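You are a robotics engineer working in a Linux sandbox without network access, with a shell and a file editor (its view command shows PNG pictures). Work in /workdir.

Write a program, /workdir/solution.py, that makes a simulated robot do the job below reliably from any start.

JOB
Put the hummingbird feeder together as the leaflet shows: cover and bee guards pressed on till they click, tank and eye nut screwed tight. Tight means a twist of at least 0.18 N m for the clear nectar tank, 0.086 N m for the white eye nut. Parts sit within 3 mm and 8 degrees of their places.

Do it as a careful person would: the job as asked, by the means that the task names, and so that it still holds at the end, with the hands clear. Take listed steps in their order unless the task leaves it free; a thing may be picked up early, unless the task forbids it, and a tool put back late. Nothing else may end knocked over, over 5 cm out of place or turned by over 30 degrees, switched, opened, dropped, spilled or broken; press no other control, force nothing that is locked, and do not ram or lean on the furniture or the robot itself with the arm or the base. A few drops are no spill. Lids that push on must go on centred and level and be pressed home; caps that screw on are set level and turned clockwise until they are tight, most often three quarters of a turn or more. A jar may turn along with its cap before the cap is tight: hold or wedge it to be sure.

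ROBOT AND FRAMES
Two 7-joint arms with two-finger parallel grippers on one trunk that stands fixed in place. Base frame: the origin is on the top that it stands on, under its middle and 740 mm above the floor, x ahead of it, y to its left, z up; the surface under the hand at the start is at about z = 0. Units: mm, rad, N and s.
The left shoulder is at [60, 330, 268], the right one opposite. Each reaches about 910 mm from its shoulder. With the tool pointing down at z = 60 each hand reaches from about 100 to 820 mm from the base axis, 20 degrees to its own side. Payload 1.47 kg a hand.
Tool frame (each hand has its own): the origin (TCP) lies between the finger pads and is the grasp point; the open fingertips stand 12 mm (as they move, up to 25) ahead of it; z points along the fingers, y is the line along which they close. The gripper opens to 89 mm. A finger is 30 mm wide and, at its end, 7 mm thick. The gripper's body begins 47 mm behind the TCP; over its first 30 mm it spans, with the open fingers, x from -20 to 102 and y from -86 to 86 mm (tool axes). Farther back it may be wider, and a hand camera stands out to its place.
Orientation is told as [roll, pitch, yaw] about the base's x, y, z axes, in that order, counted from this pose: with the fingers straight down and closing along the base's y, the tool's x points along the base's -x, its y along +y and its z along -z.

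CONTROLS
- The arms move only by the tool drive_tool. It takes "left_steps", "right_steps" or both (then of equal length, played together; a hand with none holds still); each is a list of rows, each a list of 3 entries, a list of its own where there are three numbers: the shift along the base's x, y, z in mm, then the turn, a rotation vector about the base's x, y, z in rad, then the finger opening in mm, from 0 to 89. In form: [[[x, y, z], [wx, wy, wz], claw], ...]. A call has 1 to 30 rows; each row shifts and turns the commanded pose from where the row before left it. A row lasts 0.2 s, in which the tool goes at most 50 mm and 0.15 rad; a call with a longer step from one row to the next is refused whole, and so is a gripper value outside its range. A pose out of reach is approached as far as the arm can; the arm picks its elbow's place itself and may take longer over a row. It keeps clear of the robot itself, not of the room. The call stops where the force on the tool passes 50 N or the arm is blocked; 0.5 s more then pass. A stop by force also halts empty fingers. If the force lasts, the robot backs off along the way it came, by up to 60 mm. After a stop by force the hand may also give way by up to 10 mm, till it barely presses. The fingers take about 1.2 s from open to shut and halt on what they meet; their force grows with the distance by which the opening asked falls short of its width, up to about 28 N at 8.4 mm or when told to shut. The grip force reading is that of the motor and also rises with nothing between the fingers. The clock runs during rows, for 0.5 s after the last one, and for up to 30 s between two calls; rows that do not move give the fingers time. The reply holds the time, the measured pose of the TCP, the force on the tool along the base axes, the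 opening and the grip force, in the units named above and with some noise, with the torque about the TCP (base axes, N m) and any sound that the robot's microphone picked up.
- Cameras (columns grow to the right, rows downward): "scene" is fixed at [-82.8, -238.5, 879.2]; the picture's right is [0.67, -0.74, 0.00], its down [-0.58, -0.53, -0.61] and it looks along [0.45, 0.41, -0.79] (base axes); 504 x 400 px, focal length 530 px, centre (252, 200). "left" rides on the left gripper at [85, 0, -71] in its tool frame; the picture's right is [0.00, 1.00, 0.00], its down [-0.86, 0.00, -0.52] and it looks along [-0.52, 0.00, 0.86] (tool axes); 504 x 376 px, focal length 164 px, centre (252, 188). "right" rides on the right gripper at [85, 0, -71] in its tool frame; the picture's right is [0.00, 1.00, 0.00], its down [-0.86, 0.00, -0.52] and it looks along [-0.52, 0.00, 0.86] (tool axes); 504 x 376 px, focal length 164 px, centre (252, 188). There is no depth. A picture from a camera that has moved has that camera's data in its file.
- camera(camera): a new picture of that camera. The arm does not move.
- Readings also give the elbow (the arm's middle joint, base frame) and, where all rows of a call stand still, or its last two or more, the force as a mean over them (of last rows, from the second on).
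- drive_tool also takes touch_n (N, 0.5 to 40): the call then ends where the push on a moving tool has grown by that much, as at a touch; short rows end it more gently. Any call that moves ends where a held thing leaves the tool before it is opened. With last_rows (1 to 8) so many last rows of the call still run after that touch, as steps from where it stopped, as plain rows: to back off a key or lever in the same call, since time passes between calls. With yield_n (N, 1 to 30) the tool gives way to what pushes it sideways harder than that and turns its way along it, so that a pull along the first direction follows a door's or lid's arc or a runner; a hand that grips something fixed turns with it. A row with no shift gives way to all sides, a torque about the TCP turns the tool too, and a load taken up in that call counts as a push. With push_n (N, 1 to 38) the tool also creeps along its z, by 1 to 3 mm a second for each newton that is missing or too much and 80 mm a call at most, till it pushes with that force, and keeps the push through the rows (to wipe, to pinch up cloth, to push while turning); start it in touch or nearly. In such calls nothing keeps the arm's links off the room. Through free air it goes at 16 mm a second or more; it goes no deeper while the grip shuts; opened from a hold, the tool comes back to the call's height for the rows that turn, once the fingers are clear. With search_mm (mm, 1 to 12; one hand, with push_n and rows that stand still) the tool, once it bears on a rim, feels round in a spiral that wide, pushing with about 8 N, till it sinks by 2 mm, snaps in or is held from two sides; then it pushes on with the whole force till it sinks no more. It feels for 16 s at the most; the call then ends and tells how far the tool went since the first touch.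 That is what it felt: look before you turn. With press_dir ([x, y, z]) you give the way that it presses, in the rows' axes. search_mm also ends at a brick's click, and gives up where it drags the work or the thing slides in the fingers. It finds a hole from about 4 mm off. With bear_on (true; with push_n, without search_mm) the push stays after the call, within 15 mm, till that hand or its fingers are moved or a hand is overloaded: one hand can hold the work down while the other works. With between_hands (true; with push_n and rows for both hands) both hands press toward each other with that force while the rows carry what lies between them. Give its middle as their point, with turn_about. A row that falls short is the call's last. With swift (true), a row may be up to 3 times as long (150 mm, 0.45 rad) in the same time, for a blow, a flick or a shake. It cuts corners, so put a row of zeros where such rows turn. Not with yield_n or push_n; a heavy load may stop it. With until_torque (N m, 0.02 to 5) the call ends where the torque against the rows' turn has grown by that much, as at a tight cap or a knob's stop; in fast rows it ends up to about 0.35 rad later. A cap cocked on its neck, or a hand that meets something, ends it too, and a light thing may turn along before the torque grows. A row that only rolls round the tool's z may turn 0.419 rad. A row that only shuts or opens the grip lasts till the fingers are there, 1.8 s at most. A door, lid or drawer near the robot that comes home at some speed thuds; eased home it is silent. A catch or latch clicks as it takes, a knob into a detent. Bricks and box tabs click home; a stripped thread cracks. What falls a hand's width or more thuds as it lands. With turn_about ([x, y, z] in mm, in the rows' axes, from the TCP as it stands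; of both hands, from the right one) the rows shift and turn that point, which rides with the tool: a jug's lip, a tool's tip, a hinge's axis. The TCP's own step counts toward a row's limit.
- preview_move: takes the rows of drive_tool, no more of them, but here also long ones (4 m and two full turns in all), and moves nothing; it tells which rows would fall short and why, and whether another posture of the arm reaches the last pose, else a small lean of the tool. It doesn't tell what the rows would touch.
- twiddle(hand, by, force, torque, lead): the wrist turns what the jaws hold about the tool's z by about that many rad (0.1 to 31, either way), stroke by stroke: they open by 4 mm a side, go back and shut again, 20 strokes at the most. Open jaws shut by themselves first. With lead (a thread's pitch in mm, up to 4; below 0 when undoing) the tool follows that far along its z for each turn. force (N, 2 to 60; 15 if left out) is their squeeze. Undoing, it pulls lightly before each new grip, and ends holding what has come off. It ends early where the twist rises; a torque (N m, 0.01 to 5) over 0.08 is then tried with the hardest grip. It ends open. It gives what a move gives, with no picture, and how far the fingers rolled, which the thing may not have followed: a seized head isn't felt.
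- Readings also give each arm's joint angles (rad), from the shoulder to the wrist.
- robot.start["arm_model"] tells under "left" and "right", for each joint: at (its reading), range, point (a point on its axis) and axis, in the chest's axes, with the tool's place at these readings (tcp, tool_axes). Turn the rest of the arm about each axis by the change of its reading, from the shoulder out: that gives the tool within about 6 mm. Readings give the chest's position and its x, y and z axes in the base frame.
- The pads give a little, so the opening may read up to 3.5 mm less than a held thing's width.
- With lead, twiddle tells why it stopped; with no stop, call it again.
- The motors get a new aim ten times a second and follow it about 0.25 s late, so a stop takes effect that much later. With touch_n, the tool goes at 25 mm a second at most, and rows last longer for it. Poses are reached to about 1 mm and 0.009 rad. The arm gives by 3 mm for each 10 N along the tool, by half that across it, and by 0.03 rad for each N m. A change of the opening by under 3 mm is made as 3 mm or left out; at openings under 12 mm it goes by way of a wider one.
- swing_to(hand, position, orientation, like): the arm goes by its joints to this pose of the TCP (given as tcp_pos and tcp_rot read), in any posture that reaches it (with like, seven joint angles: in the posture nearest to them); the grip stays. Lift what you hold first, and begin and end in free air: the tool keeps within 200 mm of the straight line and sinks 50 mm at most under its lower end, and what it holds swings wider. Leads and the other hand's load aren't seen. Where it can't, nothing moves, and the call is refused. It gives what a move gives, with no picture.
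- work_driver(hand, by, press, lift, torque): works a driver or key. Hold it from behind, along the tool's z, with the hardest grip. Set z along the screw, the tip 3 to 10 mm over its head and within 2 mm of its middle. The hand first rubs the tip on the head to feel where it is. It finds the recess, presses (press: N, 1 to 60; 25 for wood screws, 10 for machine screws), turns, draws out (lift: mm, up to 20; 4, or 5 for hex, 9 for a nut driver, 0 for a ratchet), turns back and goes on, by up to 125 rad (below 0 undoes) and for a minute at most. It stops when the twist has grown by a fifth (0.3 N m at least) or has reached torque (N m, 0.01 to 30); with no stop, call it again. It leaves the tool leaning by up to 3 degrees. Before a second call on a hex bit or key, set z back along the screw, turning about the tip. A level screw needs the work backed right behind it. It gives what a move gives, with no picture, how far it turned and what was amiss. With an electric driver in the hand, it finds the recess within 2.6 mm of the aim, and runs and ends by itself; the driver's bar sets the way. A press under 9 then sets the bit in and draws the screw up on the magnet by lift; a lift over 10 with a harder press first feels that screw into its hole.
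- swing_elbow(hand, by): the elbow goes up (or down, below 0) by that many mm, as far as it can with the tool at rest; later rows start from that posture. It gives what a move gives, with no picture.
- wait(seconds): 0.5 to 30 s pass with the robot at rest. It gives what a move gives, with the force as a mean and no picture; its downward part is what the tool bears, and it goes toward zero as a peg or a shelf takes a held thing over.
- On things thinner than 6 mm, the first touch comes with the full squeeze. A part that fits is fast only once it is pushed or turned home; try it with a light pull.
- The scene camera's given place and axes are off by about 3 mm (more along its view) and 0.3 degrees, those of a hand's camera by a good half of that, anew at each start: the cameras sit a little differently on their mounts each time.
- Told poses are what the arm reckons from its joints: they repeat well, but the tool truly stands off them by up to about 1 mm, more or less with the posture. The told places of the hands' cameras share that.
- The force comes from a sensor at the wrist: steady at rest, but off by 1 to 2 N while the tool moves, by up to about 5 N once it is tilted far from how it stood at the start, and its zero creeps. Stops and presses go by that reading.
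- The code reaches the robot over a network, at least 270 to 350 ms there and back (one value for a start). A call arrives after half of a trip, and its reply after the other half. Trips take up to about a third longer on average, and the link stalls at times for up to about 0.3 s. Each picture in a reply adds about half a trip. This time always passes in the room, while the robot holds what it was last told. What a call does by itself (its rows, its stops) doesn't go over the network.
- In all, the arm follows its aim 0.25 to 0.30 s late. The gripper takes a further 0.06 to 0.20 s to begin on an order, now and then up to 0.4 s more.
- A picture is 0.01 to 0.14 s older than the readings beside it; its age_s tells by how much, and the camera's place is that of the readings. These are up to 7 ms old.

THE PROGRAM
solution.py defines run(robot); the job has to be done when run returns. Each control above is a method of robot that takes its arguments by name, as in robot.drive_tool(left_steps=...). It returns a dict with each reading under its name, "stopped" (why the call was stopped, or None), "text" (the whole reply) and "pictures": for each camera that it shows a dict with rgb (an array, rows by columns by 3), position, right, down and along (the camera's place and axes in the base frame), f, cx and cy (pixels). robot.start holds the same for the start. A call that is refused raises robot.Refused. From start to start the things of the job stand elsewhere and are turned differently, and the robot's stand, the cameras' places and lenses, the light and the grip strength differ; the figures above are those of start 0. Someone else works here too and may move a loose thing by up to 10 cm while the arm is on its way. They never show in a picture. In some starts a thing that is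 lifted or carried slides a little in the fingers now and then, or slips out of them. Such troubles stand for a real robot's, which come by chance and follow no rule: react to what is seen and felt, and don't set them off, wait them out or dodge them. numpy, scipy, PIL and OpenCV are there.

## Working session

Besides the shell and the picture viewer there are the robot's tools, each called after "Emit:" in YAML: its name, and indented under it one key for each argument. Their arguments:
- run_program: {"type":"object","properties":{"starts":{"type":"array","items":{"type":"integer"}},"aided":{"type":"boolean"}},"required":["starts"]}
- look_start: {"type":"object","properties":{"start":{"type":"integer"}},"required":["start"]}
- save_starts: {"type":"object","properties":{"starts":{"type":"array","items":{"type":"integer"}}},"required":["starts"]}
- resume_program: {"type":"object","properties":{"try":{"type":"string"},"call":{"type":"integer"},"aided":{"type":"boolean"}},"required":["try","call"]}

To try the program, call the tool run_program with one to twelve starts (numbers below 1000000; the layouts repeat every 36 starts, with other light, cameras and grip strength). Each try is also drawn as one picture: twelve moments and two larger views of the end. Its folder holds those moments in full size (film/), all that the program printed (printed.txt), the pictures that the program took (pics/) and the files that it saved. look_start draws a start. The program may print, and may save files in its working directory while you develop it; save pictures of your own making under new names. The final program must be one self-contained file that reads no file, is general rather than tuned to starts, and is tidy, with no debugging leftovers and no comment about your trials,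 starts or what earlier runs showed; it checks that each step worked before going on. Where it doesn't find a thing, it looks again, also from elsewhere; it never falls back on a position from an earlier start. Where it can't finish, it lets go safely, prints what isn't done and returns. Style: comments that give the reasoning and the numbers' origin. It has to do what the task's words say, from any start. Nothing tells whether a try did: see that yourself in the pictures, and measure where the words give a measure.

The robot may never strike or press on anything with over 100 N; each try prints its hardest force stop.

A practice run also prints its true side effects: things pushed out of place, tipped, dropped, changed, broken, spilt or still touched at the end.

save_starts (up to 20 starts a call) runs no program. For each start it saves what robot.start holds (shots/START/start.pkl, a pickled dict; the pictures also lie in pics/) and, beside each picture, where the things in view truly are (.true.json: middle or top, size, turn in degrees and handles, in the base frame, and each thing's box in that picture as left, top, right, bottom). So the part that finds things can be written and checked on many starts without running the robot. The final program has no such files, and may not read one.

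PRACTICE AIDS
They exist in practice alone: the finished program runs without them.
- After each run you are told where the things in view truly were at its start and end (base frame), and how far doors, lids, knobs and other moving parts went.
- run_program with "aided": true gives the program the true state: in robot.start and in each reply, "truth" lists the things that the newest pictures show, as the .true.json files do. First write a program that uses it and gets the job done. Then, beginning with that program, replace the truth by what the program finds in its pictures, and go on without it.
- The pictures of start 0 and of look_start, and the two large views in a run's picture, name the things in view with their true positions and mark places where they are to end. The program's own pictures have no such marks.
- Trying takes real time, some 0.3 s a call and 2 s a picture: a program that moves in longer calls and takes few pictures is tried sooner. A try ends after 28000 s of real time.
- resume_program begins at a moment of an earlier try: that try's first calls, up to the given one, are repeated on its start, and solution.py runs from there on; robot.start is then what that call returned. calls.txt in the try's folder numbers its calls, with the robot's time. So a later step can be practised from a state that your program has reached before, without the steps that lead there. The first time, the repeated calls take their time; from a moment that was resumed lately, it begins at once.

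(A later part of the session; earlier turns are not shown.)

View /workdir/v/a.png

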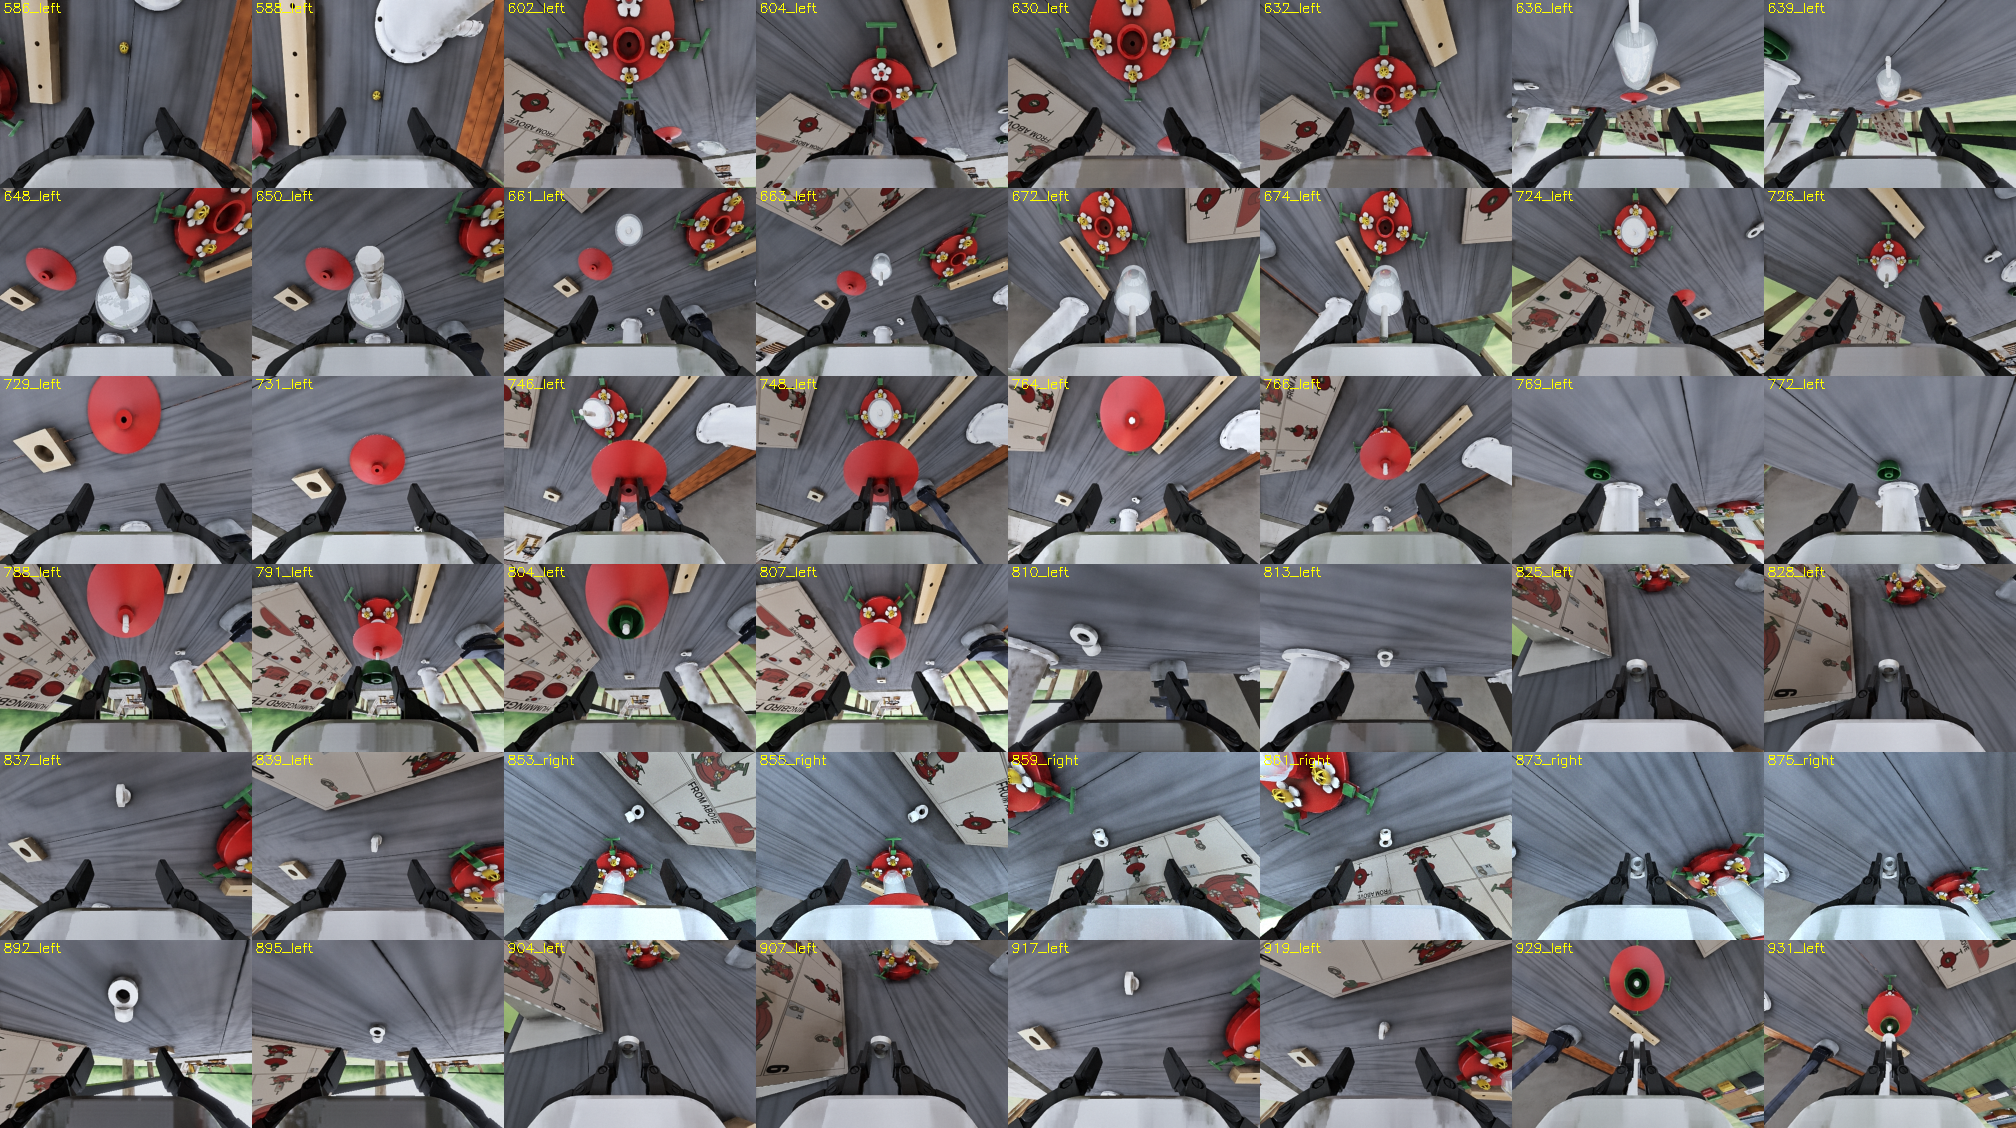

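View /workdir/v/b.png

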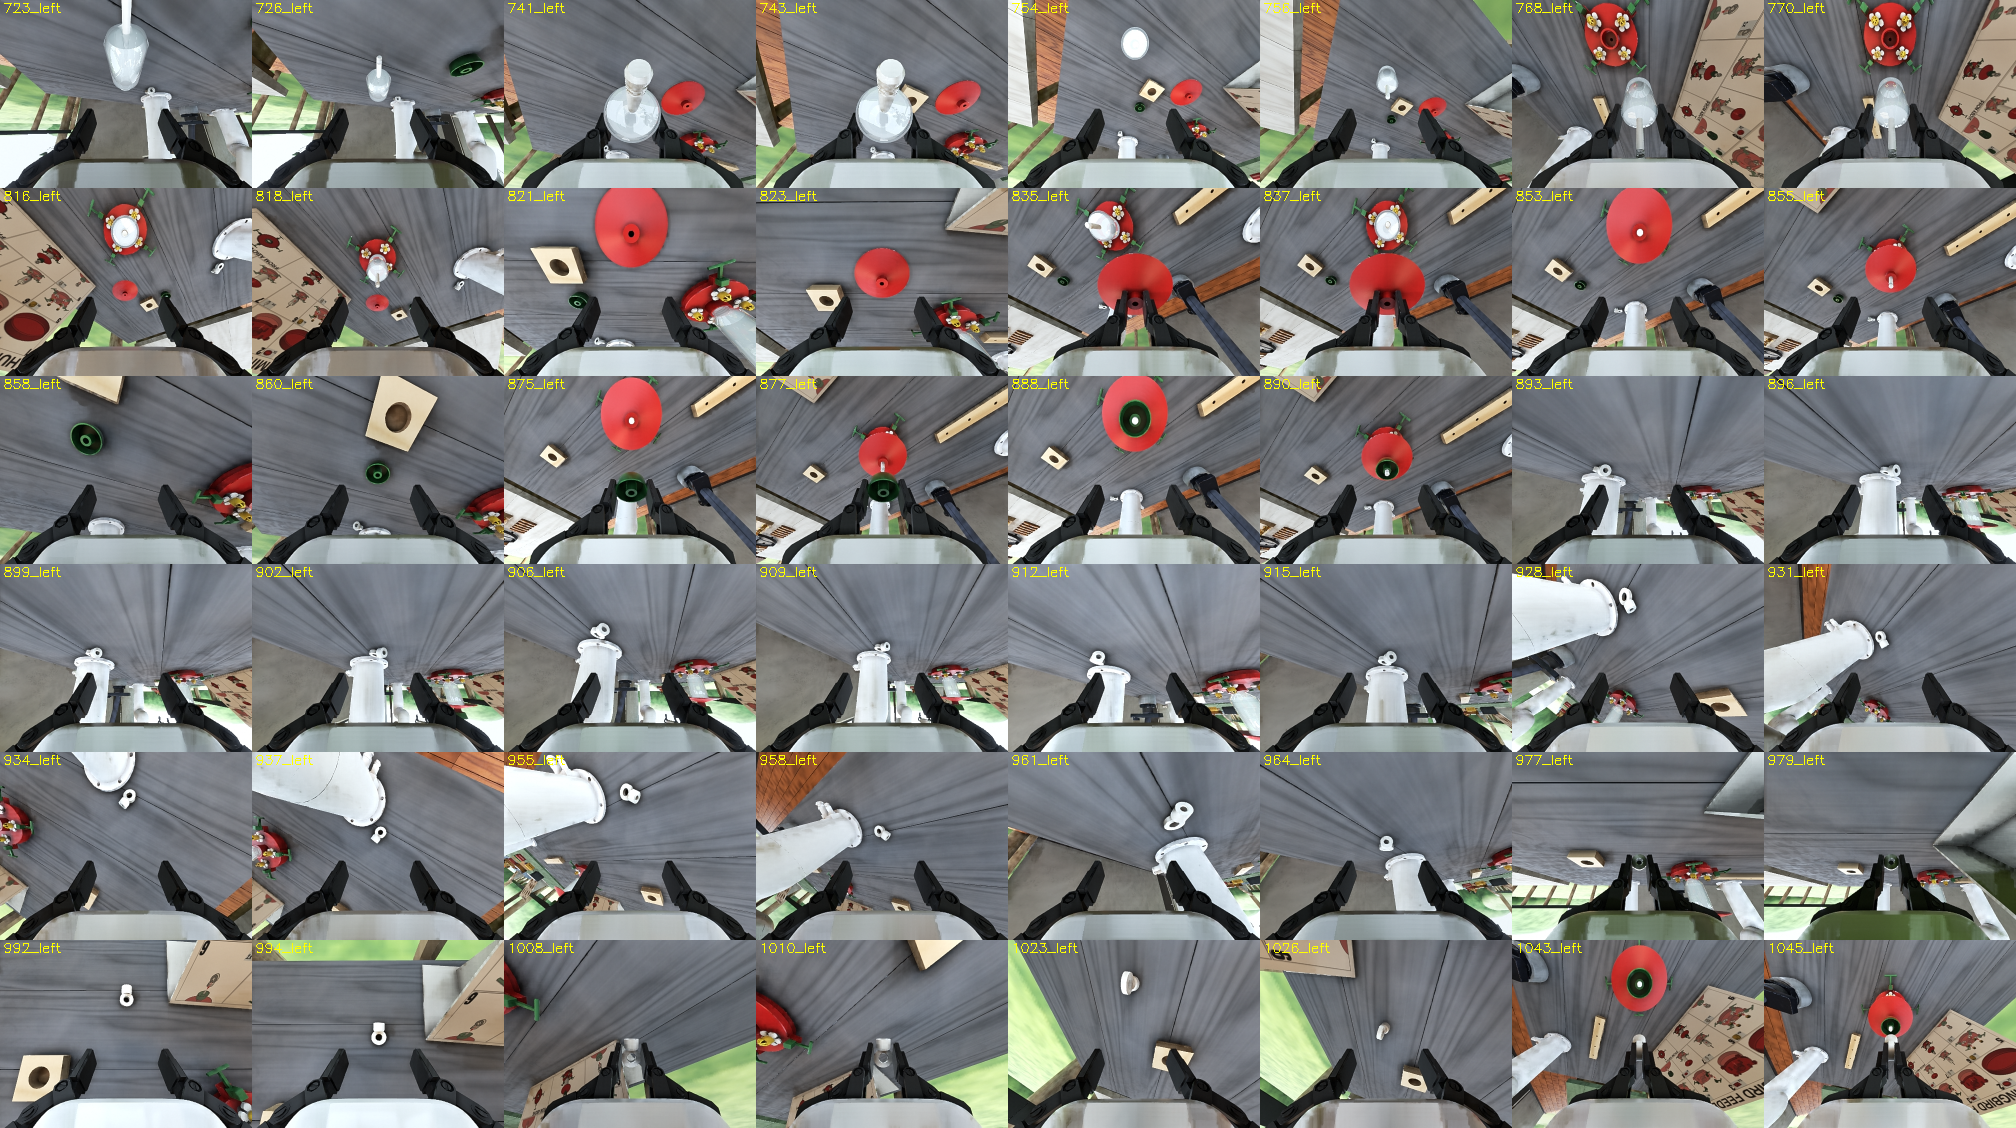

